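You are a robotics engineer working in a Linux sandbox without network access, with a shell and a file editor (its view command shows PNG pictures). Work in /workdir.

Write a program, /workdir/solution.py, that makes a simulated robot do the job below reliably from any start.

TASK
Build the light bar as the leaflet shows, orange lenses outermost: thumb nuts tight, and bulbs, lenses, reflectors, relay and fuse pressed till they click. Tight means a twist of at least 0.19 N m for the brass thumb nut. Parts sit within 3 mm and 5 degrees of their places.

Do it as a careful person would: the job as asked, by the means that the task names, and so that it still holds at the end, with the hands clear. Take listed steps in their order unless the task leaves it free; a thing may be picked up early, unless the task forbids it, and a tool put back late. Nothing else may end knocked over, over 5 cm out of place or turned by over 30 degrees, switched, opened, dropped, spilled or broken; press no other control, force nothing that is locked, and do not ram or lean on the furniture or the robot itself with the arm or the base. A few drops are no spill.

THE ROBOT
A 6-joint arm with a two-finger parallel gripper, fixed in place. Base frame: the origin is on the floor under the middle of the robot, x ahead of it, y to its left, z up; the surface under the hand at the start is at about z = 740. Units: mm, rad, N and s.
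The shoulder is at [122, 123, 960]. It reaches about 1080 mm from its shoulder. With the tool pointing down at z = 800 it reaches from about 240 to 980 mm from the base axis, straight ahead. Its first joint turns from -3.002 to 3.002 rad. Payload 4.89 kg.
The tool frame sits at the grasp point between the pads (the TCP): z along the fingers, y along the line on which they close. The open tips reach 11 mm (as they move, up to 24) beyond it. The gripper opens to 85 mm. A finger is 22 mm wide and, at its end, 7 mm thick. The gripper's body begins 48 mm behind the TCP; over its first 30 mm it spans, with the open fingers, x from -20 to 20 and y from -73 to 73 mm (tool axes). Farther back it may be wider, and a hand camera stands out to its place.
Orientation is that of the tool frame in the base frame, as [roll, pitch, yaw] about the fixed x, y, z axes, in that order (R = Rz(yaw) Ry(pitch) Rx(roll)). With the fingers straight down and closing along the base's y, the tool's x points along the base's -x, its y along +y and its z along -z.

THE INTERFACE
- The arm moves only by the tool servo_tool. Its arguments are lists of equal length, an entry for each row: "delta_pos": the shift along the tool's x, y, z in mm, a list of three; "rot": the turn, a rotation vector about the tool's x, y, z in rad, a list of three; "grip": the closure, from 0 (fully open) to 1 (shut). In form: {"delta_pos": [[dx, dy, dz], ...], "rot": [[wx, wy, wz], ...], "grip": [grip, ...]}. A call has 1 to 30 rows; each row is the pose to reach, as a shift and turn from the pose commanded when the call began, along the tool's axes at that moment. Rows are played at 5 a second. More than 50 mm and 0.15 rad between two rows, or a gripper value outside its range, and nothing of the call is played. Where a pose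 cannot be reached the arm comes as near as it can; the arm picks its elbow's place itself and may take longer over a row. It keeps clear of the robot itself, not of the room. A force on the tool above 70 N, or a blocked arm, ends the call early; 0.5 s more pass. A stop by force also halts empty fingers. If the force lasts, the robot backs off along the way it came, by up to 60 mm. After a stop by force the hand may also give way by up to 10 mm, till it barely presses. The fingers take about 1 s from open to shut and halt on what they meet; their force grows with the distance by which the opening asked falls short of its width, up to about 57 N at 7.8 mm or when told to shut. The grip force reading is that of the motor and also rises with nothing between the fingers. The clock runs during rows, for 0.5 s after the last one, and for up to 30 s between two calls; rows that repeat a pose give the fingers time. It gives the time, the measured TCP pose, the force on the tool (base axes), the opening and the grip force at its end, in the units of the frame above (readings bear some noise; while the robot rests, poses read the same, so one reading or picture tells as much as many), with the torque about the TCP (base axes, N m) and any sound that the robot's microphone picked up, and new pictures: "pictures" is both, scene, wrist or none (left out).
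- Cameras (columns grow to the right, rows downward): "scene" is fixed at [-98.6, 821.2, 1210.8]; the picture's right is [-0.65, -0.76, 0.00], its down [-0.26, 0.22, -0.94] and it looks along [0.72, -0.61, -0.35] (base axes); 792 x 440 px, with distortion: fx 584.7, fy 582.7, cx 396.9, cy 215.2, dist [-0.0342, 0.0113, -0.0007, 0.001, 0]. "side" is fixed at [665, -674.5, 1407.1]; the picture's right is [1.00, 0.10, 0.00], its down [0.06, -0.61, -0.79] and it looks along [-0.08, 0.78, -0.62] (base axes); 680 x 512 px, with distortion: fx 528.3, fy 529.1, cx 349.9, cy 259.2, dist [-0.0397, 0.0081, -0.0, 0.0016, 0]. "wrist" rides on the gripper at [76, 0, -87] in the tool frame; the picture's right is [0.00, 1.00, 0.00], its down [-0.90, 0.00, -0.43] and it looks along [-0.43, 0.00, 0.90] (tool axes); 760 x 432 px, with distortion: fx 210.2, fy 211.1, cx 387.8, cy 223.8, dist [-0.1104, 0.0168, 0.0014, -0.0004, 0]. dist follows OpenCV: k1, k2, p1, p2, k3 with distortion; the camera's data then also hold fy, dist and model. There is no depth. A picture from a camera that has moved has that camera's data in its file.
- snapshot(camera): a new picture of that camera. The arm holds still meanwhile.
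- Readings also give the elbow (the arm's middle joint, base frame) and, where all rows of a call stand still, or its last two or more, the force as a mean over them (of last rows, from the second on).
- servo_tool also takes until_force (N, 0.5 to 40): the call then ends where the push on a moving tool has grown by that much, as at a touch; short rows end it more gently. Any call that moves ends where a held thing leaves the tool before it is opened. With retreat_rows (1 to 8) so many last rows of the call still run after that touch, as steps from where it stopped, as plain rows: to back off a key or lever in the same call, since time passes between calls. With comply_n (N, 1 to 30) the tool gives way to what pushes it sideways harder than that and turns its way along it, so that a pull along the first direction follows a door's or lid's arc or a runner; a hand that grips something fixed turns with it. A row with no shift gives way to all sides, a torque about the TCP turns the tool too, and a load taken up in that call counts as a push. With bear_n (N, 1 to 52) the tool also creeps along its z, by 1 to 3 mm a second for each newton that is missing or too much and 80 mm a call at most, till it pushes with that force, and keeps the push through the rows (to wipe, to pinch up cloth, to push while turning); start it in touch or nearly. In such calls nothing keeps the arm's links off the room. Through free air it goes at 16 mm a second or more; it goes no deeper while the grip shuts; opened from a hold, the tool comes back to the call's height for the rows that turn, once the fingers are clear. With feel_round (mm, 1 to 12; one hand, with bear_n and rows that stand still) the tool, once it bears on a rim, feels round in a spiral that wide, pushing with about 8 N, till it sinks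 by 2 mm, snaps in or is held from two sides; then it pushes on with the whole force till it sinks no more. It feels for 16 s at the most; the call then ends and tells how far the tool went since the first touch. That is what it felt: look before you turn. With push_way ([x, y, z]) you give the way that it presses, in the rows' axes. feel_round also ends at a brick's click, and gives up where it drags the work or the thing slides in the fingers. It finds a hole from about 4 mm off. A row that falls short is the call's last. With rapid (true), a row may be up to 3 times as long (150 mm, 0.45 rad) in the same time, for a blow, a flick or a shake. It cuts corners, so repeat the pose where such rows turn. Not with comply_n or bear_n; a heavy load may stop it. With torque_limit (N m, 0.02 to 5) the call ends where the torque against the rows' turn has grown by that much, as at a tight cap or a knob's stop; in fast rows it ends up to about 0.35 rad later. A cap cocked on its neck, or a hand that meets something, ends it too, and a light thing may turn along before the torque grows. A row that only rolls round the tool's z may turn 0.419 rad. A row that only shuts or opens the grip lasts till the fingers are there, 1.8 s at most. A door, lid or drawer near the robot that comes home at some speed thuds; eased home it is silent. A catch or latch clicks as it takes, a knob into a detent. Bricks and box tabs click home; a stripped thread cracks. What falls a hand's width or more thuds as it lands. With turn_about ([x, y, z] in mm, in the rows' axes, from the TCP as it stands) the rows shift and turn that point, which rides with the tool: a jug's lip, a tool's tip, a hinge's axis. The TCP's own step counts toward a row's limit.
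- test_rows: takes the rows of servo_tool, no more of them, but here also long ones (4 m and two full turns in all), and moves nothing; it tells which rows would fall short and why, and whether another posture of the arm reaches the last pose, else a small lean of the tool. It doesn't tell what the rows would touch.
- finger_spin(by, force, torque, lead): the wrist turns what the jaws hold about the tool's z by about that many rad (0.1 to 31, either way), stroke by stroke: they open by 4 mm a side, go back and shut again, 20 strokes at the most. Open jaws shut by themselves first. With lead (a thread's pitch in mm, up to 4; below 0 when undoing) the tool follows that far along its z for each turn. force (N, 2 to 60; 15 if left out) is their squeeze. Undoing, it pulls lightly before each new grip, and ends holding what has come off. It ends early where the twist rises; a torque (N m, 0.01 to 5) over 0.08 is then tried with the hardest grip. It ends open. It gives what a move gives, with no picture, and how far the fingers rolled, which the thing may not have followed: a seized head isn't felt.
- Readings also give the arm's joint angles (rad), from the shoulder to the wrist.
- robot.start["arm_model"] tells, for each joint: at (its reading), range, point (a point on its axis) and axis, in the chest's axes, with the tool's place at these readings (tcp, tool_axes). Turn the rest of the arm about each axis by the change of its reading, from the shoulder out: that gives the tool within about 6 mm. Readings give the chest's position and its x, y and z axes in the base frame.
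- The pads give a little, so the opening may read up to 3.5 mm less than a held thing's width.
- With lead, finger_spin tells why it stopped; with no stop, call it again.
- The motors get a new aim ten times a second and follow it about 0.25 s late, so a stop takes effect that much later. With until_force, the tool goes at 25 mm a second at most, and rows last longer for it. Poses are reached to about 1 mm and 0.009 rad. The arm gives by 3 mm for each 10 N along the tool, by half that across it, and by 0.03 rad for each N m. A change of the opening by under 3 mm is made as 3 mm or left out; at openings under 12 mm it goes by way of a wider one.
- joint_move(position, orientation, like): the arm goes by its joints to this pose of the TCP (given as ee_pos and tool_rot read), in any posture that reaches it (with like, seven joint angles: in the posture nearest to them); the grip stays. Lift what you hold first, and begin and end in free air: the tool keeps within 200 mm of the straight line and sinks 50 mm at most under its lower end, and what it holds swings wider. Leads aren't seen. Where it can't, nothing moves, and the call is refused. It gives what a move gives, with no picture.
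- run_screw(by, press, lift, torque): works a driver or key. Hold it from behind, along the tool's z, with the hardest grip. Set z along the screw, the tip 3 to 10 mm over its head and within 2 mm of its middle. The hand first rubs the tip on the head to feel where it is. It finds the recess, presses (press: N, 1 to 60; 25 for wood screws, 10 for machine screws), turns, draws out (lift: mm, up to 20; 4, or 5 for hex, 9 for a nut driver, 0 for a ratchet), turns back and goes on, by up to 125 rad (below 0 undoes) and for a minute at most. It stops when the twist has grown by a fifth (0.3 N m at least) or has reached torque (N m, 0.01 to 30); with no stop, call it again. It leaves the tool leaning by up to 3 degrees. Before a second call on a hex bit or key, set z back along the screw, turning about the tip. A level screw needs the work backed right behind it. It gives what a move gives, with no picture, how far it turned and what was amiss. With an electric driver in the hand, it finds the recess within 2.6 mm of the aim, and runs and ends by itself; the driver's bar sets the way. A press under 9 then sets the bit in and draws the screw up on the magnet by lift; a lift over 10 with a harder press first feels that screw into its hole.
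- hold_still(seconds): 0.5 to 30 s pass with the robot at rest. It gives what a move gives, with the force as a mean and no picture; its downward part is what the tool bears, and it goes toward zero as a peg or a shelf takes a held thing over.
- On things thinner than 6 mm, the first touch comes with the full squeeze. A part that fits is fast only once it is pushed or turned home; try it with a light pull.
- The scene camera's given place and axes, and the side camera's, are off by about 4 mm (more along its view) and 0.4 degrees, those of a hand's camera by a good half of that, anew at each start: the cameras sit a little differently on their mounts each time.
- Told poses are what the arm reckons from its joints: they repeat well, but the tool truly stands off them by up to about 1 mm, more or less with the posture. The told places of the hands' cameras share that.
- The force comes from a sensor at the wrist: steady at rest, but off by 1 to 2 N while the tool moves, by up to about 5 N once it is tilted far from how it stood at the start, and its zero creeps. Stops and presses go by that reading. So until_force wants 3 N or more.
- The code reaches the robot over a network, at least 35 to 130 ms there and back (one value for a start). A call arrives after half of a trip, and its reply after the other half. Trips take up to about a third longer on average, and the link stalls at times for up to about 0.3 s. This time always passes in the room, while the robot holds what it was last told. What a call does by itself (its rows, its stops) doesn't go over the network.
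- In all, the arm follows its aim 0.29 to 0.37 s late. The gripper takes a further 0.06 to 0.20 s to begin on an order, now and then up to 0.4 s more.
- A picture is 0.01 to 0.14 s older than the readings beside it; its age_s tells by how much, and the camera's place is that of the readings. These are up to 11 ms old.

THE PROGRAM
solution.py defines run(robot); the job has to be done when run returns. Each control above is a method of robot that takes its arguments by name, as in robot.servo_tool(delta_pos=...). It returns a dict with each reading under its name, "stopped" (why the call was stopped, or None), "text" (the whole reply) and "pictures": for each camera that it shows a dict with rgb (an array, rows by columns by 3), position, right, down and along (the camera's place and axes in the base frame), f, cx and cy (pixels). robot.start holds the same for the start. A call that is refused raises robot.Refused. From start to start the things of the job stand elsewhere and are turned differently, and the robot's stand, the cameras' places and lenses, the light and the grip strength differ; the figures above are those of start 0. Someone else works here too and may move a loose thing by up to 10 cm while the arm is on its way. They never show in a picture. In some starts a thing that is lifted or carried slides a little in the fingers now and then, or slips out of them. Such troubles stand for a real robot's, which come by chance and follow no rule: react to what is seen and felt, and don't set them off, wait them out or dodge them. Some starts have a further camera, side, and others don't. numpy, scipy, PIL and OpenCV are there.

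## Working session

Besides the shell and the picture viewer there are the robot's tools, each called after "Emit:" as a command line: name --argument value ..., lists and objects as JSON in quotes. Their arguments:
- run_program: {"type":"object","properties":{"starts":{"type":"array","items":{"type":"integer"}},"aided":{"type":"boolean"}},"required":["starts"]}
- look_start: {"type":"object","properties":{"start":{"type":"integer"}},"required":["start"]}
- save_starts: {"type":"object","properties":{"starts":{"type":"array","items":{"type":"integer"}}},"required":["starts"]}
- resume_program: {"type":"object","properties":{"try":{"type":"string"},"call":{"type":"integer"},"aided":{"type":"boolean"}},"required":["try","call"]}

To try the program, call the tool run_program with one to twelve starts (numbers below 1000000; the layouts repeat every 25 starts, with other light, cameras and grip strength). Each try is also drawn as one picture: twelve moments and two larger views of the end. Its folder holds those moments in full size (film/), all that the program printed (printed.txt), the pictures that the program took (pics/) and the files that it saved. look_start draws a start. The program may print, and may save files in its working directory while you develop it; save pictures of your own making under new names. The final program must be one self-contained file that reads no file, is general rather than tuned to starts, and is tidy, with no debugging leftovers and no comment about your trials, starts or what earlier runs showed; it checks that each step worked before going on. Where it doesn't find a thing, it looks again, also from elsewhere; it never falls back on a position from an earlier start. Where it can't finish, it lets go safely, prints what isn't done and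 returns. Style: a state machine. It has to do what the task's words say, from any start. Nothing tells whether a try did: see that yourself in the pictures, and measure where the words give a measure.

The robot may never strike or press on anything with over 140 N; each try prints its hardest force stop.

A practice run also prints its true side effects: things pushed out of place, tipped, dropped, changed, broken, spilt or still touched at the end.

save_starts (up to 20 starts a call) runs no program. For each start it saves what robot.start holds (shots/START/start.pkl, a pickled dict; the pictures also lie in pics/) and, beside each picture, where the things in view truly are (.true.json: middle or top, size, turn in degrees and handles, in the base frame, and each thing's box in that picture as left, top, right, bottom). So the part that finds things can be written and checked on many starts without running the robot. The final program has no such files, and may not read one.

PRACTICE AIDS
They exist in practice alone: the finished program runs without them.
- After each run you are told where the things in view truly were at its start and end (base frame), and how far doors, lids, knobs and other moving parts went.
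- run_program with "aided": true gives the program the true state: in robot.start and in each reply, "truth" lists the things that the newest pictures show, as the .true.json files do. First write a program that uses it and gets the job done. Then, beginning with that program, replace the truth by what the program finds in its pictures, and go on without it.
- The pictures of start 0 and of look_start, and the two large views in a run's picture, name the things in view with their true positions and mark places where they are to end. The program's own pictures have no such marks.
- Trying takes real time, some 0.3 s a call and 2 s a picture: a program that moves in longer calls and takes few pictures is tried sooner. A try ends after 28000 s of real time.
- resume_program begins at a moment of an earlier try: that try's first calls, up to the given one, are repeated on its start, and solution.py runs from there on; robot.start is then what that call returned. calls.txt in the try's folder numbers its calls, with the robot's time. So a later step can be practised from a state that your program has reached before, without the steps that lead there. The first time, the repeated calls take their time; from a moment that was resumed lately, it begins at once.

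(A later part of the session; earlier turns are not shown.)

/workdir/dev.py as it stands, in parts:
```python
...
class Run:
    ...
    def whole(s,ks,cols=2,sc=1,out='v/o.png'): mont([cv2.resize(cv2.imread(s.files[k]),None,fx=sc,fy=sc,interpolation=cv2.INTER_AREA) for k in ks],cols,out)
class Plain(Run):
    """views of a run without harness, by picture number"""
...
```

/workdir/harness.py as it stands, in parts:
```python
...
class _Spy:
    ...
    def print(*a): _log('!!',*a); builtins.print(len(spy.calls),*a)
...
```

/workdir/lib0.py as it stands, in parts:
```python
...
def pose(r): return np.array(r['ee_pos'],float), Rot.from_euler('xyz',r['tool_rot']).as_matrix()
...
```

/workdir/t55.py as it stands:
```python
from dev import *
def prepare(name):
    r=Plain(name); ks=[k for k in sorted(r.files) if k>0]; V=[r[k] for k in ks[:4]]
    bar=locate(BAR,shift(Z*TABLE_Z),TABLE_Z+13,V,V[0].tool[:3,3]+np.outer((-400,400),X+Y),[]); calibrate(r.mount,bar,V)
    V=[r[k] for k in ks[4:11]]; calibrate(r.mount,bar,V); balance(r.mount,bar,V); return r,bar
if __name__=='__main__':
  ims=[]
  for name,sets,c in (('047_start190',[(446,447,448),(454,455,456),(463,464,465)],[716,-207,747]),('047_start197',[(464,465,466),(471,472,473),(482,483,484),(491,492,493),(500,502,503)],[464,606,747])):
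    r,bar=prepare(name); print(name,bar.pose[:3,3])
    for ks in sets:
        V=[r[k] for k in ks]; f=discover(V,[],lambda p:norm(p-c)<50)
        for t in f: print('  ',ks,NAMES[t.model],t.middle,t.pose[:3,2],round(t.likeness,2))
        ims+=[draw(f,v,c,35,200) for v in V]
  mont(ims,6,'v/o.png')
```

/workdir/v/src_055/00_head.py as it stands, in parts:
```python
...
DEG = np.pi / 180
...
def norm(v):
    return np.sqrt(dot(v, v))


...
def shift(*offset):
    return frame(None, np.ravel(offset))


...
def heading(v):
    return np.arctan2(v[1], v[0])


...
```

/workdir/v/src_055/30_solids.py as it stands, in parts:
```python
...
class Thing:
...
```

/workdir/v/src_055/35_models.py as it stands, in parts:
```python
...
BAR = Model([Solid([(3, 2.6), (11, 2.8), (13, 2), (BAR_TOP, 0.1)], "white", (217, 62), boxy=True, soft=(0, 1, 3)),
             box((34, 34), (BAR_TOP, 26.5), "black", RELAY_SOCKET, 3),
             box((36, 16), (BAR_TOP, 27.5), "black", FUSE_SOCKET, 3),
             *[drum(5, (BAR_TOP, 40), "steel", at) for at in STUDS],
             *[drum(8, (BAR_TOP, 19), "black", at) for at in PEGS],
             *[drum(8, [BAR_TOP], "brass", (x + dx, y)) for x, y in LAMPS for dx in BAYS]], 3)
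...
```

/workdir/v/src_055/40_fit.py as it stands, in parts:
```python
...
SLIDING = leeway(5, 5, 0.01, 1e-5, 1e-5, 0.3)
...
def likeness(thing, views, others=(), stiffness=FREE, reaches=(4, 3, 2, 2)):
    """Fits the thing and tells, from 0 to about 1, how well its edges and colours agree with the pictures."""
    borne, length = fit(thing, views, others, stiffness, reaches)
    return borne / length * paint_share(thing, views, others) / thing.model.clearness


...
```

```bash
cd /workdir; grep -n "class Plain" -A22 dev.py; sed -n 120,175p dev.py | head -70; ls runs/055_start219 | head; ls runs/055_start219/pics | awk -F_ '$1>=530 && $1<=700' | tr '\n' ' '; sed -n 55,118p src/55_job.py
```

```text
121:class Plain(Run):
122-    """views of a run without harness, by picture number"""
123-    def __init__(s,name):
124-        s.dir='runs/'+name; s.mount=Mount(); s.files={int(f.split('/')[-1].split('_')[0]):f for f in glob.glob(s.dir+'/pics/*_wrist.png')}; s.open={}
125-    def __getitem__(s,k):
126-        p=json.load(open(s.files[k][:-3]+'json')); p['rgb']=cv2.imread(s.files[k])[...,::-1]
127-        v=View(p,np.zeros(3),s.open.get(k,85.2),s.mount); v.tool[:3,3]=p['position']-v.tool[:3,:3]@Mount.STATED[:3,3]; return v
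    def whole(s,ks,cols=2,sc=1,out='v/o.png'): mont([cv2.resize(cv2.imread(s.files[k]),None,fx=sc,fy=sc,interpolation=cv2.INTER_AREA) for k in ks],cols,out)
class Plain(Run):
    """views of a run without harness, by picture number"""
    def __init__(s,name):
        s.dir='runs/'+name; s.mount=Mount(); s.files={int(f.split('/')[-1].split('_')[0]):f for f in glob.glob(s.dir+'/pics/*_wrist.png')}; s.open={}
    def __getitem__(s,k):
        p=json.load(open(s.files[k][:-3]+'json')); p['rgb']=cv2.imread(s.files[k])[...,::-1]
        v=View(p,np.zeros(3),s.open.get(k,85.2),s.mount); v.tool[:3,3]=p['position']-v.tool[:3,:3]@Mount.STATED[:3,3]; return v
calls.txt
film
film.png
pics
printed.txt
solution.py
533_wrist.json 533_wrist.png 534_wrist.json 534_wrist.png 543_wrist.json 543_wrist.png 544_wrist.json 544_wrist.png 545_wrist.json 545_wrist.png 546_wrist.json 546_wrist.png 548_wrist.json 548_wrist.png 552_wrist.json 552_wrist.png 553_wrist.json 553_wrist.png 578_wrist.json 578_wrist.png 579_wrist.json 579_wrist.png 580_wrist.json 580_wrist.png 581_wrist.json 581_wrist.png 582_wrist.json 582_wrist.png 584_wrist.json 584_wrist.png 585_wrist.json 585_wrist.png 586_wrist.json 586_wrist.png 590_wrist.json 590_wrist.png 591_wrist.json 591_wrist.png 593_wrist.json 593_wrist.png 599_wrist.json 599_wrist.png 600_wrist.json 600_wrist.png 601_wrist.json 601_wrist.png 602_wrist.json 602_wrist.png 606_wrist.json 606_wrist.png 607_wrist.json 607_wrist.png 609_wrist.json 609_wrist.png 615_wrist.json 615_wrist.png 616_wrist.json 616_wrist.png 617_wrist.json 617_wrist.png 618_wrist.json 618_wrist.png 623_wrist.json 623_wrist.png 624_wrist.json 624_wrist.png 625_wrist.json 625_wrist.png 626_wrist.json 626_wrist.png 627_wrist.json 627_wrist.png 628_wrist.json 628_wrist.png 629_wrist.json 629_wrist.png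 630_wrist.json 630_wrist.png 631_wrist.json 631_wrist.png 632_wrist.json 632_wrist.png 633_wrist.json 633_wrist.png 637_wrist.json 637_wrist.png 638_wrist.json 638_wrist.png 640_wrist.json 640_wrist.png 646_wrist.json 646_wrist.png 647_wrist.json 647_wrist.png 648_wrist.json 648_wrist.png 649_wrist.json 649_wrist.png 653_wrist.json 653_wrist.png 654_wrist.json 654_wrist.png 665_wrist.json 665_wrist.png 666_wrist.json 666_wrist.png 667_wrist.json 667_wrist.png 668_wrist.json 668_wrist.png 669_wrist.json 669_wrist.png 673_wrist.json 673_wrist.png 674_wrist.json 674_wrist.png 684_wrist.json 684_wrist.png 685_wrist.json 685_wrist.png 686_wrist.json 686_wrist.png 687_wrist.json 687_wrist.png 688_wrist.json 688_wrist.png 692_wrist.json 692_wrist.png 693_wrist.json 693_wrist.png             elif self.model in ROUND:
                low[0] = high[0] = 0
            elif self.model in PLATES:
                low[0], high[0] = low[0] + 9, high[0] - 9
            stations = (0, -20, 20, -42, 42, -56, 56) if self.model in PLATES and axis < 2 else (0,)
            if high[axis] - low[axis] < 60:
                found += grips_on(low, high, axis, stations, self.model in ROUND and axis == 2)
        return found

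    @cached_property
    def last_grips(self):
        """Also the grips that only serve to get it out of a tight place: a lamp back has the rims of its bays."""
        rims = [((x - 18.8, -20.7, 9.8), (x + 18.8, 20.7, 14.6)) for x in BAYS if self.model is BACK]
        return self.grips + [grip for low, high in rims for grip in grips_on(low, high, 0)]


NUT_HOLD = 7.5  # how far above the underside of a nut the finger tips stay, to clear the rims of the lamp back
KINDS = {kind.model: kind for kind in [
    Kind("gasket", GASKET, (0, 4), 26, (Z,), clicks=False, drop=6.0),
    Kind("lamp back", BACK, (0, 9.8), 22, (Z,), clicks=False),
    Kind("thumb nut", NUT, (6, 17.6), 12, (Z, X), clicks=False),
    Kind("bulb", BULB, (13, 26.6), 10, (X,)),
    Kind("red lens", RED_LENS, (0, 26), 4, (Z, X, Y)),
    Kind("orange lens", ORANGE_LENS, (0, 26), 4, (Z, X, Y)),
    Kind("reflector", REFLECTOR, (0, 7.8), 5, (Z, X), slides=True),
    Kind("relay", RELAY, (11.2, RELAY_TOP), 11.2, (X, Y), sinks=True),
    Kind("fuse", FUSE, (12.6, 33), 12.6, (Y,), sinks=True)]}


@dataclass(eq=False)
class Job:
    """One part's place: `spot` in the frame of the bar, or of the part that fills the `host` job."""
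    kind: Kind
    where: str
    spot: tuple
    host: "Job" = None
    part: Thing = None
    attempts: int = 0
    pushes: int = 0

    @property
    def done(self):
        return self.part is not None

    def __str__(self):
        return f"{self.where} {self.kind.name}".strip()


def leaflet_jobs():
    sides = list(zip(("left", "right"), LAMPS))
    backs = [Job(KINDS[BACK], side, (x, y, BAR_TOP + 4)) for side, (x, y) in sides]
    ends = [(back, f"{back.where} {end}", sign * np.sign(back.spot[0]))
            for back in backs for end, sign in (("outer", 1), ("inner", -1))]
    return [*[Job(KINDS[GASKET], side, (x, y, BAR_TOP)) for side, (x, y) in sides],
            *backs,
            *[Job(KINDS[NUT], end, tuple(np.add(back.spot, (way * HOLES[1], 0, 10)))) for back, end, way in ends],
            *[Job(KINDS[BULB], end, (way * BAYS[1], 0, 3.2), back) for back, end, way in ends],
            *[Job(KINDS[RED_LENS], back.where, (way * BAYS[1], 0, 10.8), back) for back, _, way in ends[1::2]],
            *[Job(KINDS[ORANGE_LENS], back.where, (way * BAYS[1], 0, 10.8), back) for back, _, way in ends[::2]],
            *[Job(KINDS[REFLECTOR], side, (*peg, BAR_TOP)) for (side, _), peg in zip(sides, PEGS)],
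            Job(KINDS[RELAY], "", (*RELAY_SOCKET, 15.3)),
            Job(KINDS[FUSE], "", (*FUSE_SOCKET, 15))]
```

```bash
cd /workdir; cat > t59.py <<'E'
from t55 import *
r=Plain('055_start219')
r.whole([553,578,584,586,590,591,593,599,606],3,0.7)
for k in [552,553,578,584,586,590,591,593,599,606,607,609,623,624,625,637,638,640,653,654]:
    v=r[k]; print(k,v.tool[:3,3],v.tool[:3,2],v.tool[:3,1])
E
OMP_NUM_THREADS=1 python t59.py
```

```text
552 [665.87 369.19 834.72] [-0.  0. -1.] [-1.   -0.02  0.  ]
553 [665.89 373.68 816.15] [ 0.01 -0.02 -1.  ] [-1.   -0.02 -0.01]
578 [668.36 373.05 861.27] [-0. -0. -1.] [-1.   -0.05  0.  ]
584 [684.88 376.08 846.27] [ 0.37  0.02 -0.93] [-0.05  1.    0.  ]
586 [661.81 349.83 840.04] [ 0.04  0.65 -0.76] [0.98 0.12 0.16]
590 [673.7  357.27 841.56] [ 0.   -0.7  -0.71] [1. 0. 0.]
591 [673.58 357.49 829.  ] [-0.   -0.75 -0.66] [ 1.   -0.01  0.  ]
593 [662.73 365.48 842.96] [ 0.04  0.65 -0.76] [0.98 0.13 0.16]
599 [648.92 495.68 839.17] [ 0.18  0.32 -0.93] [-0.87  0.49  0.  ]
606 [672.68 339.3  836.29] [ 0.   -0.13 -0.99] [-1.  0. -0.]
607 [671.96 338.65 808.73] [ 0.01  0.01 -1.  ] [-1.   -0.01 -0.01]
609 [662.35 386.99 824.25] [ 0.17 -0.06 -0.98] [-0.97 -0.15 -0.16]
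623 [750.73 454.39 839.45] [ 0.38  0.02 -0.93] [-0.06  1.    0.  ]
624 [681.51 382.03 839.03] [ 0.38  0.03 -0.93] [-0.06  1.    0.  ]
625 [759.27 317.98 838.84] [ 0.38  0.02 -0.93] [-0.06  1.    0.  ]
637 [673.13 338.32 833.05] [-0. -0. -1.] [-1. -0.  0.]
638 [673.74 333.19 810.65] [ 0.01  0.05 -1.  ] [-1.   -0.01 -0.01]
640 [662.28 383.37 828.13] [ 0.22  0.   -0.98] [-0.97 -0.12 -0.22]
653 [673.8  335.7  836.98] [-0.    0.13 -0.99] [-1.  0.  0.]
654 [672.51 336.11 807.68] [ 0.    0.13 -0.99] [-1.  0.  0.]
```

View /workdir/v/o.png

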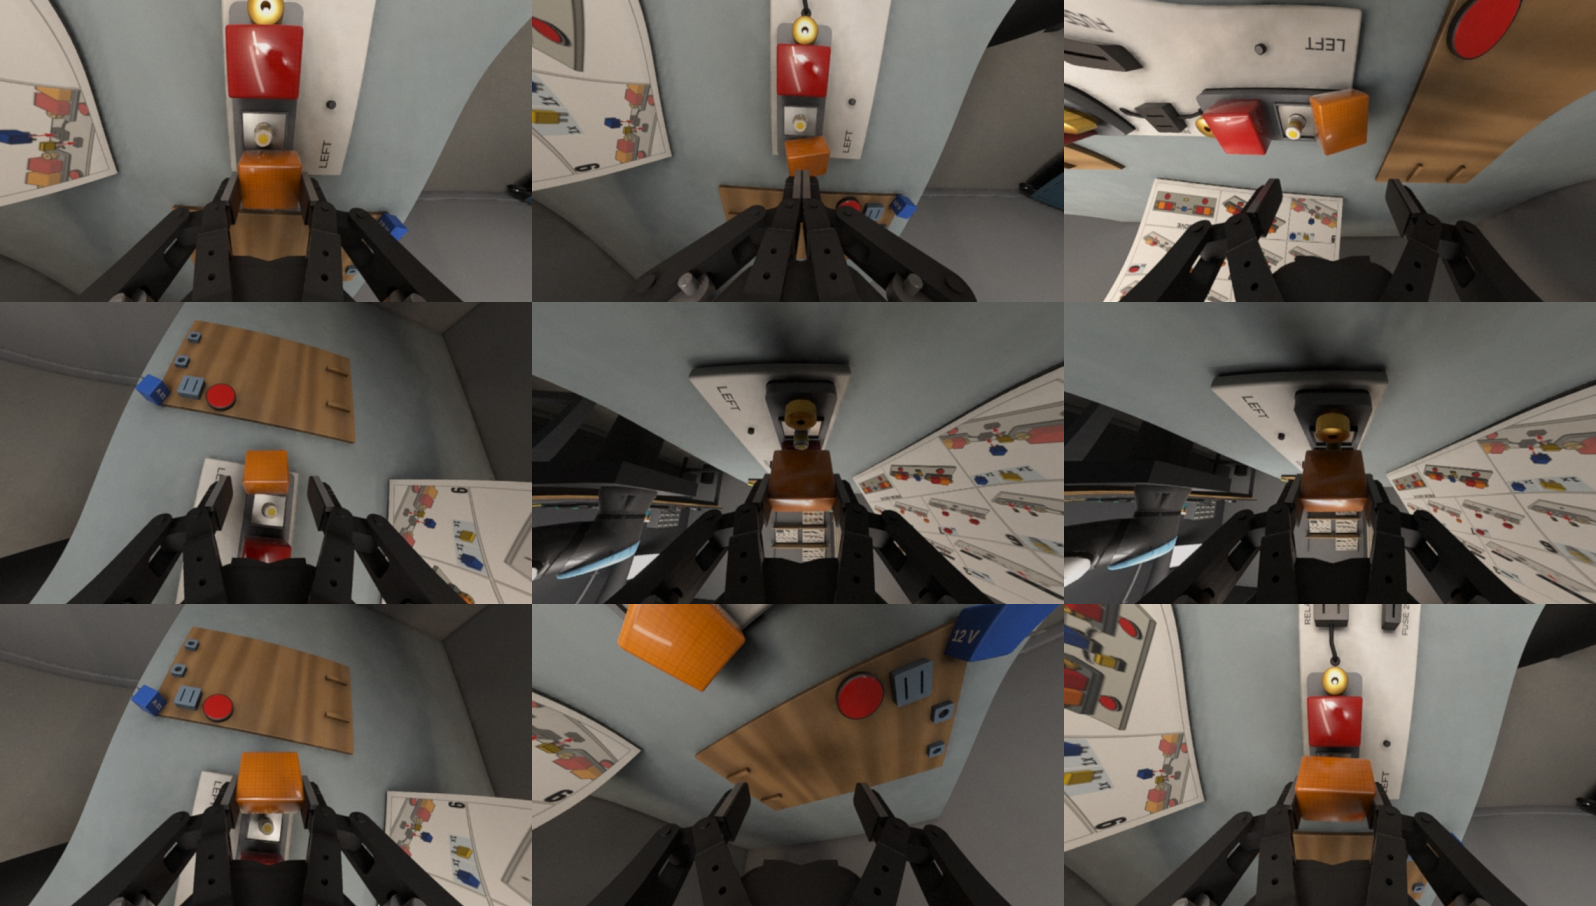

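```bash
cd /workdir; cat > t60.py <<'E'
from t55 import *
r,bar=prepare('055_start219')
print(bar.pose[:3,3],heading(bar.pose[:3,0])/DEG)
ax=bar.pose[:3,0]
ks=[k for k in sorted(r.files) if 380<=k<=610]
for k in ks:
    v=r[k]
    if norm((v.tool[:3,3]-bar.middle)[:2])>230: continue
    out=[]
    for d in (0,-11,-22,-33,11,22,33):
        b=Thing(BAR,shift(d*ax)@bar.pose); s=likeness(b,[v],(),SLIDING,(8,6,4,3,2)); out.append((s,b))
    s,b=max(out,key=lambda o:o[0])
    print(k,v.tool[:3,3],f'{s:.2f}',b.pose[:3,3]-bar.pose[:3,3],round(heading(b.pose[:3,0])/DEG,1),f'at0 {out[0][0]:.2f}',flush=True)
E
OMP_NUM_THREADS=1 timeout 550 python t60.py
```

```text
[648.34 205.24 740.63] -90.07312178823632
380 [549.89 354.21 839.45] 0.40 [-5.06 -4.88 -0.  ] -91.4 at0 0.39
381 [623.7  304.1  839.17] 0.39 [-1.97 -2.83 -0.  ] -89.1 at0 0.39
382 [502.58 342.97 838.88] 0.68 [-6.42 -3.71 -0.  ] -89.2 at0 0.68
386 [676.79 351.44 818.63] 0.26 [-8.2  28.42  0.  ] -89.9 at0 0.12
387 [677.06 351.21 811.77] 0.31 [ -5.82 -21.42  -0.  ] -89.3 at0 0.12
396 [676.66 351.32 834.37] 0.26 [ 1.02 -1.66  0.  ] -87.1 at0 0.26
405 [524.19 350.57 804.93] 0.52 [ 1.19 -4.22 -0.  ] -89.4 at0 0.33
411 [607.15 423.71 839.14] 0.43 [-6.09 -4.68 -0.01] -90.6 at0 0.38
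412 [550.89 354.94 839.62] 0.38 [-5.08 -4.96 -0.  ] -91.4 at0 0.36
413 [624.69 304.45 839.3 ] 0.39 [-1.94 -3.07 -0.  ] -89.1 at0 0.39
414 [507.12 337.43 838.63] 0.74 [-6.44 -3.45 -0.  ] -89.3 at0 0.74
418 [667.39 336.83 818.91] 0.86 [-5.54 -3.72 -0.  ] -89.0 at0 0.86
420 [667.42 336.84 811.58] 0.90 [-5.43 -3.53 -0.  ] -89.0 at0 0.90
429 [667.77 336.49 835.27] 0.87 [-5.43 -3.32 -0.  ] -88.9 at0 0.87
443 [531.09  14.82 839.52] 0.72 [-4.17 -2.65  0.  ] -89.2 at0 0.72
450 [520.9  356.14 776.38] 0.33 [ -3.18 -32.33  -0.  ] -89.4 at0 0.10
457 [544.38 367.56 839.31] 0.42 [ 1.55 -3.57 -0.  ] -89.4 at0 0.42
458 [633.1  357.92 839.24] 0.20 [-3.26 -3.18 -0.  ] -89.9 at0 0.20
459 [502.42 343.   839.48] 0.68 [-6.25 -3.77 -0.  ] -89.3 at0 0.68
463 [683.02  54.15 817.55] 0.54 [-4.7  -3.46 -0.  ] -89.1 at0 0.54
465 [682.61  54.21 811.67] 0.57 [-4.57 -3.22 -0.  ] -89.1 at0 0.57
474 [680.5   53.78 835.33] 0.57 [-4.83 -3.63 -0.  ] -89.1 at0 0.57
496 [671.87  68.93 825.9 ] 0.83 [-4.8  -1.97  0.  ] -88.9 at0 0.83
497 [671.79  68.59 811.49] 0.84 [-4.76 -2.29  0.  ] -88.9 at0 0.84
505 [672.45  69.5  835.52] 0.75 [-4.71 -2.13  0.  ] -89.0 at0 0.75
513 [668.37 318.39 825.36] 0.55 [ -5.35 -37.22  -0.01] -89.1 at0 0.16
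514 [668.31 317.68 805.61] 0.17 [ -6.17 -29.52  -0.01] -92.2 at0 0.11
525 [666.25 317.25 836.21] 0.80 [-5.81 -3.41  0.  ] -89.2 at0 0.80
533 [671.24  88.35 825.31] 0.64 [-4.74 -2.48  0.01] -89.1 at0 0.64
534 [670.98  89.78 804.74] 0.60 [-4.57 -2.7   0.01] -89.2 at0 0.60
543 [671.25  89.65 836.17] 0.93 [-4.38 -2.72  0.  ] -89.2 at0 0.93
552 [665.87 369.19 834.72] 0.82 [ -3.63 -33.8   -0.01] -90.4 at0 0.54
553 [665.89 373.68 816.15] 0.72 [ -3.55 -33.48  -0.01] -90.4 at0 0.54
578 [668.36 373.05 861.27] 0.85 [ -3.43 -33.56  -0.01] -90.4 at0 0.48
579 [683.55 353.34 918.93] 0.78 [ -3.29 -33.5   -0.01] -90.5 at0 0.32
580 [596.26 189.4  919.16] 0.63 [ -3.24 -32.5   -0.01] -90.5 at0 0.22
581 [767.13 115.41 918.44] 0.83 [ -2.36 -31.87  -0.01] -90.4 at0 0.42
584 [684.88 376.08 846.27] 0.58 [ -3.09 -33.28  -0.01] -90.4 at0 0.21
585 [762.34 310.96 845.79] 0.52 [ -2.97 -33.24  -0.01] -90.4 at0 0.30
586 [661.81 349.83 840.04] 0.43 [ -2.97 -33.73  -0.01] -90.3 at0 0.18
590 [673.7  357.27 841.56] 0.36 [ -2.96 -34.43  -0.01] -90.4 at0 0.13
591 [673.58 357.49 829.  ] 0.34 [ -2.84 -34.38  -0.01] -90.4 at0 0.09
593 [662.73 365.48 842.96] 0.16 [ -3.99 -34.12  -0.01] -90.5 at0 0.05
600 [672.54 396.86 839.62] 0.45 [ -3.5  -32.9   -0.01] -90.3 at0 0.20
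602 [657.63 387.92 838.3 ] 0.80 [ -3.36 -33.85  -0.01] -90.4 at0 0.56
606 [672.68 339.3  836.29] 0.69 [ -3.32 -33.54  -0.01] -90.4 at0 0.39
607 [671.96 338.65 808.73] 0.60 [ -3.13 -32.96  -0.  ] -90.3 at0 0.37
609 [662.35 386.99 824.25] 0.75 [ -3.29 -33.72  -0.01] -90.3 at0 0.58
```

```bash
cd /workdir; cat > t61.py <<'E'
from t55 import *
r,bar=prepare('055_start219')
ax=bar.pose[:3,0]
ks=[534,543,544,545,546,548,552,553]
r.whole(ks,3,0.7)
for k in ks:
    v=r[k]; out=[]
    for d in (0,11,22,33):
        b=Thing(BAR,shift(d*ax)@shift(-4.5,-2.7,0)@bar.pose); s=likeness(b,[v],(),SLIDING,(8,6,4,3,2)); out.append((s,b))
    s,b=max(out,key=lambda o:o[0])
    print(k,v.tool[:3,3],v.tool[:3,2],f'{s:.2f}',b.pose[:3,3]-bar.pose[:3,3],round(heading(b.pose[:3,0])/DEG,1),f'at0 {out[0][0]:.2f}',flush=True)
E
OMP_NUM_THREADS=1 timeout 550 python t61.py; sed -n 540,553p runs/055_start219/calls.txt
```

```text
534 [670.98  89.78 804.74] [ 0.   -0.02 -1.  ] 0.60 [-4.57 -2.71  0.01] -89.2 at0 0.60
543 [671.25  89.65 836.17] [ 0.   -0.02 -1.  ] 0.93 [-4.38 -2.72  0.  ] -89.2 at0 0.93
544 [607.24 760.94 839.34] [ 0.24  0.29 -0.93] 0.00 [-4.5 -2.7  0. ] -90.1 at0 0.00
545 [612.21 659.95 839.44] [ 0.24  0.29 -0.93] 0.00 [-4.5 -2.7  0. ] -90.1 at0 0.00
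546 [712.33 672.59 838.46] [ 0.24  0.29 -0.93] 0.00 [-4.5 -2.7  0. ] -90.1 at0 0.00
548 [600.61 646.93 836.59] [ 0.02 -0.   -1.  ] 0.00 [-4.5 -2.7  0. ] -90.1 at0 0.00
552 [665.87 369.19 834.72] [-0.  0. -1.] 0.82 [ -3.64 -33.8   -0.01] -90.4 at0 0.57
553 [665.89 373.68 816.15] [ 0.01 -0.02 -1.  ] 0.72 [ -3.62 -33.85  -0.01] -90.5 at0 0.54
540 1247.2 s servo_tool
541 1249.8 s servo_tool
542 1251.5 s servo_tool
543 1252.8 s servo_tool
544 1254.1 s servo_tool
545 1255.2 s servo_tool
546 1260.3 s servo_tool
547 1261.8 s servo_tool
548 1263.3 s servo_tool
549 1267.2 s servo_tool
550 1270.3 s servo_tool
551 1272.4 s servo_tool
552 1274.9 s servo_tool
553 1276.4 s servo_tool
```

View /workdir/v/o.png

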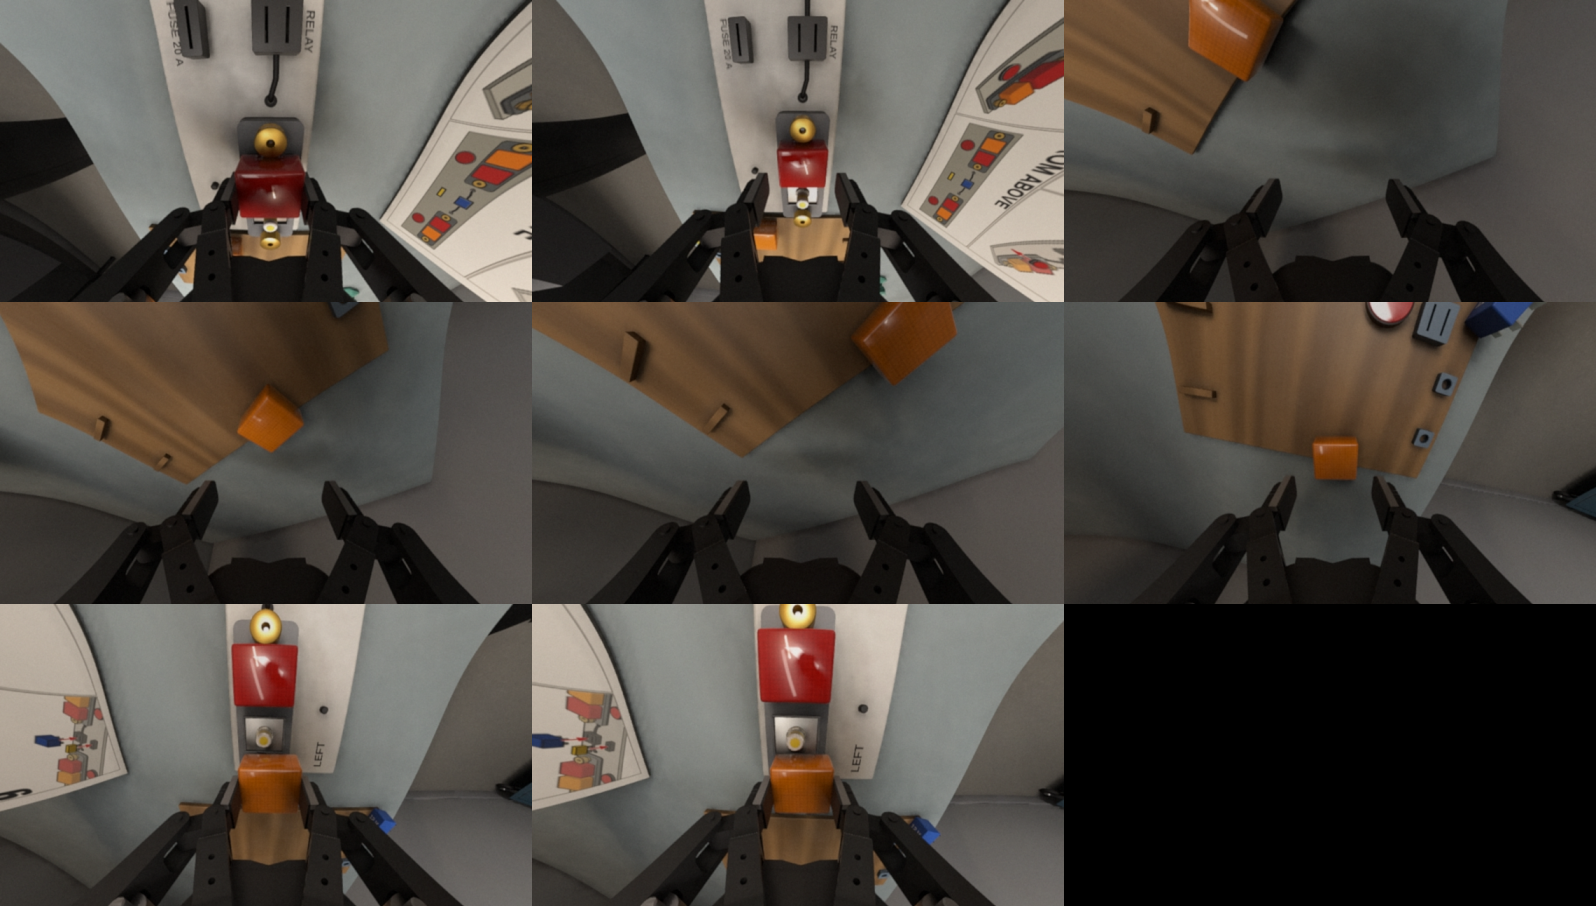

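```bash
cd /workdir; grep -n "def low_path" -A42 src/65_plan.py; grep -n "def raised" -A16 src/65_plan.py; cat src/70_arm.py
```

```text
79:    def low_path(self, start, end, part, load, opening):
80-        """Rows from over one pose to over another that keep the hand and the load's points (in the tool frame)
81-        just above all that they pass; None if the arm can't go that way. The rows sink only a little, so that
82-        the hand can't land hard on a thing that has been moved."""
83-        postures = [self.kinematics.solve(pose) for pose in (start, end)]
84-        if any(posture is None for posture in postures):
85-            return None
86-        pads, points = Z * finger_tip(opening), np.vstack([hand_skin(opening), load])
87-        margins, relief = 6 + 0.11 * norm(points - pads), Relief(self.bench.obstacles(part), 4)
88-        for count in itertools.count(2):
89-            poses = [self.kinematics.chain(posture)[0] for posture in np.linspace(*postures, count)]
90-            places = np.linspace(apply(start, pads), apply(end, pads), count)
91-            poses = [shift(place - apply(pose, pads)) @ pose for pose, place in zip(poses, places)]
92-            if all(rows_between(a, b, 18) == 1 for a, b in zip(poses, poses[1:])):
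93-                break
94-        tops = [np.maximum(relief.under(apply(pose, points)), self.bench.floor(apply(pose, points))) for pose in poses]
95-        heights = [(top + margins - points @ pose[2, :3]).max() for top, pose in zip(tops, poses)]
96-        heights = ndimage.maximum_filter1d([start[2, 3], *heights, end[2, 3]], 3)[1:-1]
97-        for pose, height, peak in zip(poses, heights, np.maximum.accumulate(heights)):
98-            pose[2, 3] = max(height, peak - 10)
99-        postures = [self.kinematics.solve(pose) for pose in poses]
100-        return poses if all(posture is not None and self.arm_is_clear(posture) for posture in postures) else None
101-
102-    def viewpoint(self, eye, way, lean):
103-        """A pose that has the camera at or near `eye`, facing a level `way`, with the fingers leaning that way."""
104-        for back, more, higher in sorted(itertools.product(range(0, 300, 20), (0, -0.2, 0.2, -0.4), (0, 40, 100)),
105-                                         key=lambda change: change[0] + 150 * abs(change[1]) + change[2]):
106-            pose = turn(Z, heading(way)) @ turn(Y, -lean - more) @ DOWN @ shift(-Mount.STATED[:3, 3])
107-            pose = self.raised(shift(eye - back * self.outward(eye) + higher * Z) @ pose)
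108-            if self.effort(pose) < np.inf:
109-                return pose
110-        return None
111-
112-    def close_ups(self, point, height, swivel=0.0):
113-        way = turn(Z, swivel)[:3, :3] @ self.outward(point)
114-        eyes = [point + height * (Z - back * way + side * np.cross(Z, way))
115-                for back, side in ((0.1, 0.6), (0.75, 0), (0.1, -0.6))]
116-        return [self.viewpoint(eye, way, 22 * DEG) for eye in eyes]
117-
118-    def arm_is_clear(self, posture):
119-        pose, joints = self.kinematics.chain(posture)
120-        links = np.vstack([np.linspace(a, b, 5) for a, b in zip(joints, [*joints[1:], apply(pose, -130 * Z)])])
121-        least = np.maximum(self.bench.cloth.under(links) + 15, self.bench.level + 62)
60:    def raised(self, pose, load=NOTHING):
61-        """The pose, lifted till the hand and the load's points (in the tool frame) are at the safe height."""
62-        points = apply(pose, np.vstack([hand_corners(0), hand_corners(85), load]))
63-        safe = np.maximum(self.bench.cloth.under(points) + 10, self.bench.level + self.SAFE_HEIGHT)
64-        return shift(Z * (safe - points[:, 2]).max(initial=0)) @ pose
65-
66-    def path(self, start, end, load):
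67-        """Rows that take the arm by its joints from one posture to another, high enough; None if it is barred."""
68-        ends = [self.kinematics.chain(posture)[0][2, 3] for posture in (start, end)]
69-        for count in itertools.accumulate(itertools.repeat(1), lambda count, _: int(1.15 * count) + 1):
70-            poses = []
71-            for share in np.linspace(0, 1, count + 1):
72-                pose = self.kinematics.chain(start + (end - start) * share)[0]
73-                pose[2, 3] = max(pose[2, 3], ends[0] + (ends[1] - ends[0]) * share)
74-                poses.append(self.raised(pose, load))
75-            if all(rows_between(a, b) == 1 for a, b in zip(poses, poses[1:])) or count > 150:
76-                postures = [self.kinematics.solve(pose) for pose in poses[1:-1]]
# ---------------------------------------------------------------- moving the arm

class Setback(Exception):
    """A step didn't go as planned."""


class Arm:
    FULL_OPENING = 85.3
    SLACK = np.repeat([0.6, 0.006], 3)  # how far the tool may rest from the commanded pose
    GIVE = 0.35  # mm per N

    def __init__(self, robot, planner):
        self.robot, self.planner, self.mount = robot, planner, Mount()
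        self.snaps = 0  # parts heard going home
        self.clicks = 0  # the same, less those heard coming out and those already counted as fitted
        self.note(robot.start)
        self.aim, self.asked_opening, self.tare = self.pose, self.opening, self.force

    def note(self, reply):
        self.reply, self.stopped = reply, reply.get("stopped")
        self.pose = frame(Rotation.from_euler("xyz", reply["tool_rot"]).as_matrix(), reply["ee_pos"])
        self.posture = np.delete(reply["joint angles"], 2)
        self.opening, self.force, self.twist = reply["grip_width"], np.array(reply["wrist_force"]), reply["moment"][2]
        for sound in re.findall("snap|click|pop", str(reply.get("heard"))):
            self.snaps += sound != "pop"
            self.clicks += -1 if sound == "pop" else 1

    @property
    def push(self):
        """How hard the hand presses down."""
        return self.force[2] - self.tare[2]

    def view(self):
        return View(self.reply["pictures"]["wrist"], self.pose[:3, 3], self.opening, self.mount)

    def play(self, poses, look=False, **options):
        """Goes through the poses, one a row, till it is stopped; `look` takes a picture at the end.
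        Rows count from the commanded pose, which isn't told: `aim` keeps track of it."""
        grip = float(np.clip(1 - self.asked_opening / self.FULL_OPENING, 0, 1))
        for first in range(0, len(poses), 30):
            batch, shifts, turns = poses[first:first + 30], [], [np.zeros(3)]
            for row in inverse(self.aim) @ np.array(batch):
                short = rotvec(row)
                turns.append(min(short, short - 2 * np.pi * unit(short), key=lambda way: norm(way - turns[-1])))
                shifts.append(row[:3, 3].tolist())
            picture = "wrist" if look and first + 30 >= len(poses) else "none"
            self.note(self.robot.servo_tool(delta_pos=shifts, rot=np.array(turns[1:]).tolist(),
                                            grip=[grip] * len(batch), pictures=picture, **options))
            gap = step_between(batch[-1], self.pose)
            self.aim = nudged(batch[-1], gap - 0.85 * np.clip(gap, -self.SLACK, self.SLACK))
            if self.stopped:
                break

    def line(self, *poses, step=46.0):
        rows = [self.aim]
        for pose in poses:
            start, count = rows[-1], rows_between(rows[-1], pose, step)
            rows += [nudged(start, step_between(start, pose) * (k + 1) / count) for k in range(count)]
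        return rows[1:]

    def glide(self, *poses, step=46.0, look=False):
        """Moves in straight lines through free air."""
        self.play(self.line(*poses, step=step) + [poses[-1]] * look, look)
        if self.stopped:
            raise Setback(self.stopped.split(";")[0])
        self.tare = self.force
        return self.view() if look else None

    def rise(self, load=NOTHING):
        above = self.planner.raised(self.aim, load)
        if above[2, 3] > self.aim[2, 3] + 3:
            self.glide(above, step=20)

    def route(self, pose, load=NOTHING):
        """Rows that lead to the pose, nearer to the base if the leaflet is in the way; None if there is no way."""
        kinematics = self.planner.kinematics
        drawn_in = [shift(kinematics.origin + 450 * self.planner.outward(end[:3, 3])) @ frame(end[:3, :3])
                    for end in (self.pose, pose)]
        for stops in ([pose], [*drawn_in, pose], [*map(upright, drawn_in), pose]):
            postures = [self.posture] + [kinematics.solve(stop) for stop in stops]
            if all(posture is not None for posture in postures):
                legs = [self.planner.path(a, b, load) for a, b in zip(postures, postures[1:])]
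                if all(legs):
                    return [row for leg in legs for row in leg[1:]]
        return None

    def travel(self, pose, opening, load=NOTHING, look=False):
        """Rises to the safe height and goes to the pose."""
        self.rise(load)
        self.asked_opening, rows = opening, self.route(pose, load)
        if not rows:
            raise Setback("the arm has no clear way")
        return self.glide(*rows, look=look)

    def feel(self, *poses, force=5.0, step=5.0, look=False):
        """Moves slowly in straight lines, and tells whether it touched something on the way."""
        self.play(self.line(*poses, step=step), look, until_force=force)
        return bool(self.stopped)

    def bear(self, force, poses, **options):
        """Presses straight down while it goes through the poses."""
        self.play(poses, bear_n=force, push_way=(-self.aim[2, :3]).tolist(), **options)

    def press(self, force, seconds):
        """Presses straight down, and gives way to the sideways force that the last push has built up."""
        relief = np.clip(0.5 * self.GIVE * (self.force - self.tare), -2, 2) * [1, 1, 0]
        self.bear(force, [shift(relief * (self.push > 10)) @ self.aim] * round(5 * seconds))

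    def ease(self):
        """Takes the push off, by as much as the arm has given under it."""
        for _ in range(4):
            if self.push > 3:
                self.play([shift(Z * self.GIVE * self.push) @ self.aim])

    def open_to(self, opening):
        self.asked_opening = opening
        self.play([self.aim])

    def rolls(self, angle, step=0.41):
        """Rows that turn the last joint to the given reading."""
        change = angle - self.posture[5]
        return [self.aim @ turn(Z, roll) for roll in np.linspace(0, change, int(abs(change) / step) + 2)[1:]]
```

```bash
cd /workdir; cat mk.py; cat harness.py; cat build.sh; head -3 runs/055_start219/calls.txt; grep -n "def find_in_hand" -A32 src/*.py
```

```text
# mk.py [only=0,2,..] [resume=RUN:CALL]  -> solution.py with dev harness
import glob,sys,os,pickle,base64
os.system('./build.sh'); a=dict(x.split('=') for x in sys.argv[1:]); res=None
if 'resume' in a:
    r,c=a['resume'].split(':'); res=base64.b64encode(pickle.load(open(glob.glob(f'runs/{r}*/rec.pkl')[0],'rb'))['saves'][int(c)])
only=[int(i) for i in a['only'].split(',')] if 'only' in a else None
open('solution.py','w').write(open('sol.py').read()+open('harness.py').read()+f'_ONLY={only}\n_RESUME={res}\n'+(open(a['extra']).read() if 'extra' in a else ''))
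os.system('python lint.py')


# ======== dev harness
import pickle, io, base64, time, traceback
np.set_printoptions(precision=2, suppress=True, linewidth=200)
_MODELS=[BAR,*BOARDS,LEAFLET,*KINDS,*KINDS.values()]
class _P(pickle.Pickler):
    def persistent_id(s,o):
        if isinstance(o,(Model,Kind)): return ('m',[o is m for m in _MODELS].index(True))
        if isinstance(o,type) and o in (Thing,Job,Bench,Mount,Move,Relief): return ('c',o.__name__)
class _U(pickle.Unpickler):
    def persistent_load(s,p): return _MODELS[p[1]] if p[0]=='m' else globals()[p[1]]
def _dumps(o):
    f=io.BytesIO(); _P(f).dump(o); return f.getvalue()
_LOG=[]
def _log(*a): _LOG.append(' '.join(str(x) for x in a))
def _name(m): return KINDS[m].name if m in KINDS else 'bar' if m is BAR else 'leaflet' if m is LEAFLET else 'board'
class _Spy:
    def __init__(s,robot): s.r=robot; s.start=robot.start; s.Refused=robot.Refused; s.calls=[]; s.npic=0
    def __getattr__(s,name):
        def f(**kw):
            r=getattr(s.r,name)(**kw); q=dict(r); q['pictures']={k:{a:b for a,b in p.items() if a!='rgb'} for k,p in r['pictures'].items()}
            s.calls.append((name,kw,q))
            o={k:v for k,v in kw.items() if k not in('delta_pos','rot','grip','pictures','push_way')}
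            extra=[l for l in r['text'].split('\n') if l.split(':')[0] not in ('time','ee_pos','tool_rot','wrist_force','moment','grip_width','grasp_force','joint angles','elbow','chest position','chest axes','mean force',"joints allow a turn about the tool's z of",'truth') and not l.startswith('stopped')]
            _log(f"   #{len(s.calls)} t{r['time']:.0f} {name[:5]}{len(kw.get('grip',[]))}{'P' if r['pictures'] else ''} {o or ''} {r['ee_pos']} F{r['wrist_force']} Mz{r['moment'][2]} w{r['grip_width']} g{r['grasp_force']}",(r['stopped'] or '')[:60],'|'.join(extra)[:120])
            return r
        return f
_lk=likeness
def likeness(thing,views,*a,**k):
    p=thing.pose; m=thing.middle; r=_lk(thing,views,*a,**k)
    if len(views)<3 and not _Q or len(a)>1 and len(views)==3 and thing.model in KINDS: _log(f'   like {_name(thing.model)} {r:.2f} d{thing.middle-m} r{rotvec(thing.pose@inverse(p))/DEG}')
    return r
_HELD=[]; _SPY=[]; _Q=[]; _fh=find_in_hand
def find_in_hand(model,in_hand,skew,view):
    _HELD.append((len(_SPY[0].calls),KINDS[model].name,in_hand,skew)); _Q.append(1); t=_fh(model,in_hand,skew,view); _Q.pop(); n=inverse(view.tool)@t.pose
    _log(f'   held {t.likeness:.2f} d{apply(n,model.middle)-apply(in_hand,model.middle)} r{rotvec(n@inverse(in_hand))/DEG} at{t.middle}'); return t
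def run(robot,save=True):
    spy=_Spy(robot); _SPY.append(spy); t0=time.time(); state=State.OVERVIEW; saves={}
    if _RESUME:
        bench,jobs,mount,start,surveys=_U(io.BytesIO(base64.b64decode(_RESUME))).load(); spy.start={**start,**robot.start,'arm_model':start['arm_model']}
    b=Builder(spy)
    if _RESUME:
        b.bench=b.planner.bench=bench; b.jobs=jobs; b.arm.mount=mount; b.surveys=surveys; state=State.CHOOSE; bench.felt=[]
        for j,n in zip(jobs,leaflet_jobs()): j.spot=n.spot if not _ONLY else j.spot
    elif _ONLY: b.jobs=[b.jobs[i] for i in _ONLY]
    def wrap_(st):
        f=getattr(b,st.name.lower(),None)
        def g():
            if st is State.CHOOSE: saves[len(spy.calls)]=_dumps((b.bench,b.jobs,b.arm.mount,{k:spy.start[k] for k in('arm_model','chest position')},b.surveys))
            else: _log(st.name,b.job or '',f'@{len(spy.calls)} real{time.time()-t0:.0f}')
            r=f()
            if st is State.SURVEY: _log('   ',[(_name(t.model)[:6],round(float(t.likeness),1)) for t in b.bench.loose],'cloth',len(b.bench.cloth.points))
            if st is State.CALIBRATE: _log('   bar',b.bench.bar.pose[:3,3],'mount',b.arm.mount.pose[:3,3])
            if r is State.PICK:
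                m=b.move; L=lambda p:int(angle_between(p[:3,2],-Z)/DEG*(1 if p[2,0]>-.02 else -1))
                _log(f'   part {b.part.middle} z{b.part.pose[:3,2]} {b.part.likeness:.2f} move {m.cost:.1f} final={m.final} skew {m.skew/DEG:.0f} lean {L(m.pose@m.grip)},{L(m.target@m.grip)} w{m.width:.1f} open{m.opening:.0f} tip{apply(m.grip,Z*finger_tip(m.width))}')
            if st is State.INSERT: _log('   seat',b.seat[:3,3])
            return r
        setattr(b,st.name.lower(),g)
    for st in State: wrap_(st)
    h=b.height
    def height(): v=h(); _log(f'   height {v:.1f}'); return v
    b.height=height
    global print
    import builtins
    def print(*a): _log('!!',*a); builtins.print(len(spy.calls),*a)
    try: b.run(state)
    except BaseException: _log(traceback.format_exc()); builtins.print(traceback.format_exc()[-600:])
    builtins.print(f'done {sum(j.done for j in b.jobs)}/{len(b.jobs)} calls {len(spy.calls)} real {time.time()-t0:.0f}')
    if save:
        open('log.txt','w').write('\n'.join(_LOG)+'\n'); pickle.dump(dict(start={k:v for k,v in spy.start.items() if k!='pictures'},calls=spy.calls,saves=saves,held=_HELD,resume=_RESUME,only=_ONLY),open('rec.pkl','wb'))
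    return b
#!/bin/bash
cd /workdir; cat src/[0-9]*.py > sol.py
1 3.1 s servo_tool
2 6.8 s servo_tool
3 9.6 s servo_tool
src/50_find.py:216:def find_in_hand(model, in_hand, skew, view):
src/50_find.py-217-    """A held part as the view shows it. The fingers leave it free only to slide and turn between them, unless they
src/50_find.py-218-    took it with a skew, some of which may be left. Of a round part, only a shift across the view can be told."""
src/50_find.py-219-    pads, expected = apply(view.tool, Z * (finger_tip(view.opening) - 6)), view.tool @ in_hand
src/50_find.py-220-    across, play = view.tool[:3, 1], 0.003 + abs(skew) / 2
src/50_find.py-221-    side = unit(np.cross(across, pads - view.eye))
src/50_find.py-222-    sight = np.cross(side, across)
src/50_find.py-223-    deep, swivel = (0.1, 0.004) if model in ROUND else (0.5, 0.03)
src/50_find.py-224-    stiffness = leeway(0.5, 0.2 + 20 * abs(skew), deep, play, swivel, play, axes=np.column_stack([side, across, sight]))
src/50_find.py-225-
src/50_find.py-226-    def fitted(change, reaches):
src/50_find.py-227-        thing = Thing(model, change @ expected)
src/50_find.py-228-        thing.likeness = likeness(thing, [view], (), stiffness, reaches)
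src/50_find.py-229-        return thing
src/50_find.py-230-
src/50_find.py-231-    changes = [about(pads, turn(Z, -share * skew)) for share in (0.3, 0.6, 1) if skew]
src/50_find.py-232-    if model in ROUND:
src/50_find.py-233-        changes += [shift(slide * side) for slide in np.arange(-10, 11, 2)]
src/50_find.py-234-    else:
src/50_find.py-235-        changes += [shift(slide * side + depth * sight) @ about(pads, turn(across, tilt / model.radius))
src/50_find.py-236-                    for slide, depth in ((0, 0), (4, 0), (-4, 0), (0, 5), (5, 6), (-5, 6), (0, -5))
src/50_find.py-237-                    for tilt in (0, -4, 4)]
src/50_find.py-238-    held = fitted(np.eye(4), (3, 2, 2))
src/50_find.py-239-    reaches = (3, 2) if model in ROUND else (6, 4, 2)
src/50_find.py-240-    slid = max((fitted(change, reaches) for change in changes), key=lambda thing: thing.likeness)
src/50_find.py-241-    slid = fitted(slid.pose @ inverse(expected), (3, 2, 2))
src/50_find.py-242-    return slid if slid.likeness > 1.15 * held.likeness + 0.05 else held
src/50_find.py-243-
src/50_find.py-244-
```

```bash
cd /workdir; cat > solution.py <<'E'
def run(robot):
    s = robot.start
    print({k: s[k] for k in ("time", "ee_pos", "tool_rot", "wrist_force", "grip_width")})
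    robot.snapshot(camera="wrist")
    robot.snapshot(camera="scene")
E
```

```text
(no output)
```

Emit:
resume_program --try "055_start219" --call 551

```text
start 219: the program ran to its end; ended at 1273 s after 2 calls; force stops 0; side effects: lamp orange l is still touched; picture: runs/056_start219/film.png
truly, at the start (base frame, mm): white light bar middle [650.0, 205.0, 760.0], turned -90.0 degrees; black gasket middle [776.0, 559.0, 759.0], turned -91.0 degrees; grey lamp back middle [691.0, 561.0, 756.0], turned -91.0 degrees; black gasket middle [775.0, -135.0, 759.0], turned -90.0 degrees; grey lamp back middle [690.0, -135.0, 757.0], turned -90.0 degrees; brass thumb nut middle [548.0, 662.0, 758.0], turned 176.0 degrees; led bulb middle [487.0, 526.0, 756.0], turned 19.0 degrees; brass thumb nut middle [554.0, 549.0, 758.0], turned 55.0 degrees; led bulb middle [472.0, 644.0, 750.0], turned 152.0 degrees; orange lens middle [601.0, 648.0, 763.0], turned -79.0 degrees; red lens middle [610.0, 562.0, 763.0], turned -91.0 degrees; round reflector middle [582.0, 487.0, 754.0], turned 151.0 degrees; blue relay middle [482.0, 476.0, 763.0], turned -167.0 degrees; brass thumb nut middle [544.0, -110.0, 758.0], turned -139.0 degrees; led bulb middle [463.0, -72.0, 747.0], turned 179.0 degrees; brass thumb nut middle [553.0, -258.0, 749.0], turned -54.0 degrees
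truly, at the end (base frame, mm): white light bar middle [647.0, 172.0, 760.0], turned -90.0 degrees; black gasket middle [673.0, 312.0, 756.0], turned -90.0 degrees; grey lamp back middle [674.0, 312.0, 765.0], turned -90.0 degrees; black gasket middle [673.0, 33.0, 756.0], turned -90.0 degrees; grey lamp back middle [673.0, 33.0, 765.0], turned -90.0 degrees; brass thumb nut middle [673.0, 250.0, 777.0], turned 150.0 degrees; led bulb middle [674.0, 338.0, 776.0], turned -45.0 degrees; brass thumb nut middle [674.0, 374.0, 777.0], turned 28.0 degrees; led bulb middle [673.0, 286.0, 776.0], turned 135.0 degrees; orange lens middle [664.0, 380.0, 781.0], turned -89.0 degrees; red lens middle [673.0, 286.0, 783.0], turned -90.0 degrees; round reflector middle [583.0, 486.0, 754.0], turned 151.0 degrees; blue relay middle [483.0, 475.0, 763.0], turned -166.0 degrees; brass thumb nut middle [673.0, -30.0, 777.0], turned -143.0 degrees; led bulb middle [673.0, 6.0, 776.0], turned -15.0 degrees; brass thumb nut middle [673.0, 94.0, 777.0], turned 2.0 degrees
{'time': 1272.4, 'ee_pos': [662.9, 386.1, 784.3], 'tool_rot': [-2.985, -0.077, -1.431], 'wrist_force': [-0.2, -0.6, 0.3], 'grip_width': 49.2}
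```

```bash
cd /workdir; wc -l runs/055_start219/calls.txt; ls runs/055_start219/pics | awk -F_ '{print $1}' | sort -n | tail -1; cat runs/055_start219/pics/548_wrist.json | head -c 700; echo; ls runs/056_start219/pics; sed -n 478,512p runs/055_start219/calls.txt | awk '{printf "%s:%.1f ", $1, $2-p; p=$2}'
```

```text
724 runs/055_start219/calls.txt
781
{"position": [612.6, 572.6, 924.2], "right": [-0.9822, -0.1865, -0.0238], "down": [-0.1788, 0.8881, 0.4234], "along": [-0.0578, 0.4201, -0.9057], "f": 210.2, "cx": 387.8, "cy": 223.8, "fy": 211.1, "dist": [-0.1104, 0.0168, 0.0014, -0.0004, 0], "model": "radial", "age_s": 0.036}
606_wrist.json
606_wrist.png
607_scene.json
607_scene.png
478:1125.9 479:3.3 480:2.1 481:1.1 482:3.9 483:1.9 484:1.0 485:1.4 486:1.9 487:1.8 488:1.9 489:0.9 490:0.9 491:1.3 492:1.5 493:4.5 494:1.5 495:1.5 496:3.4 497:3.1 498:2.1 499:1.1 500:4.3 501:1.7 502:1.1 503:1.4 504:1.9 505:1.9 506:1.9 507:2.0 508:2.1 509:0.9 510:0.9 511:0.8 512:0.9 
```

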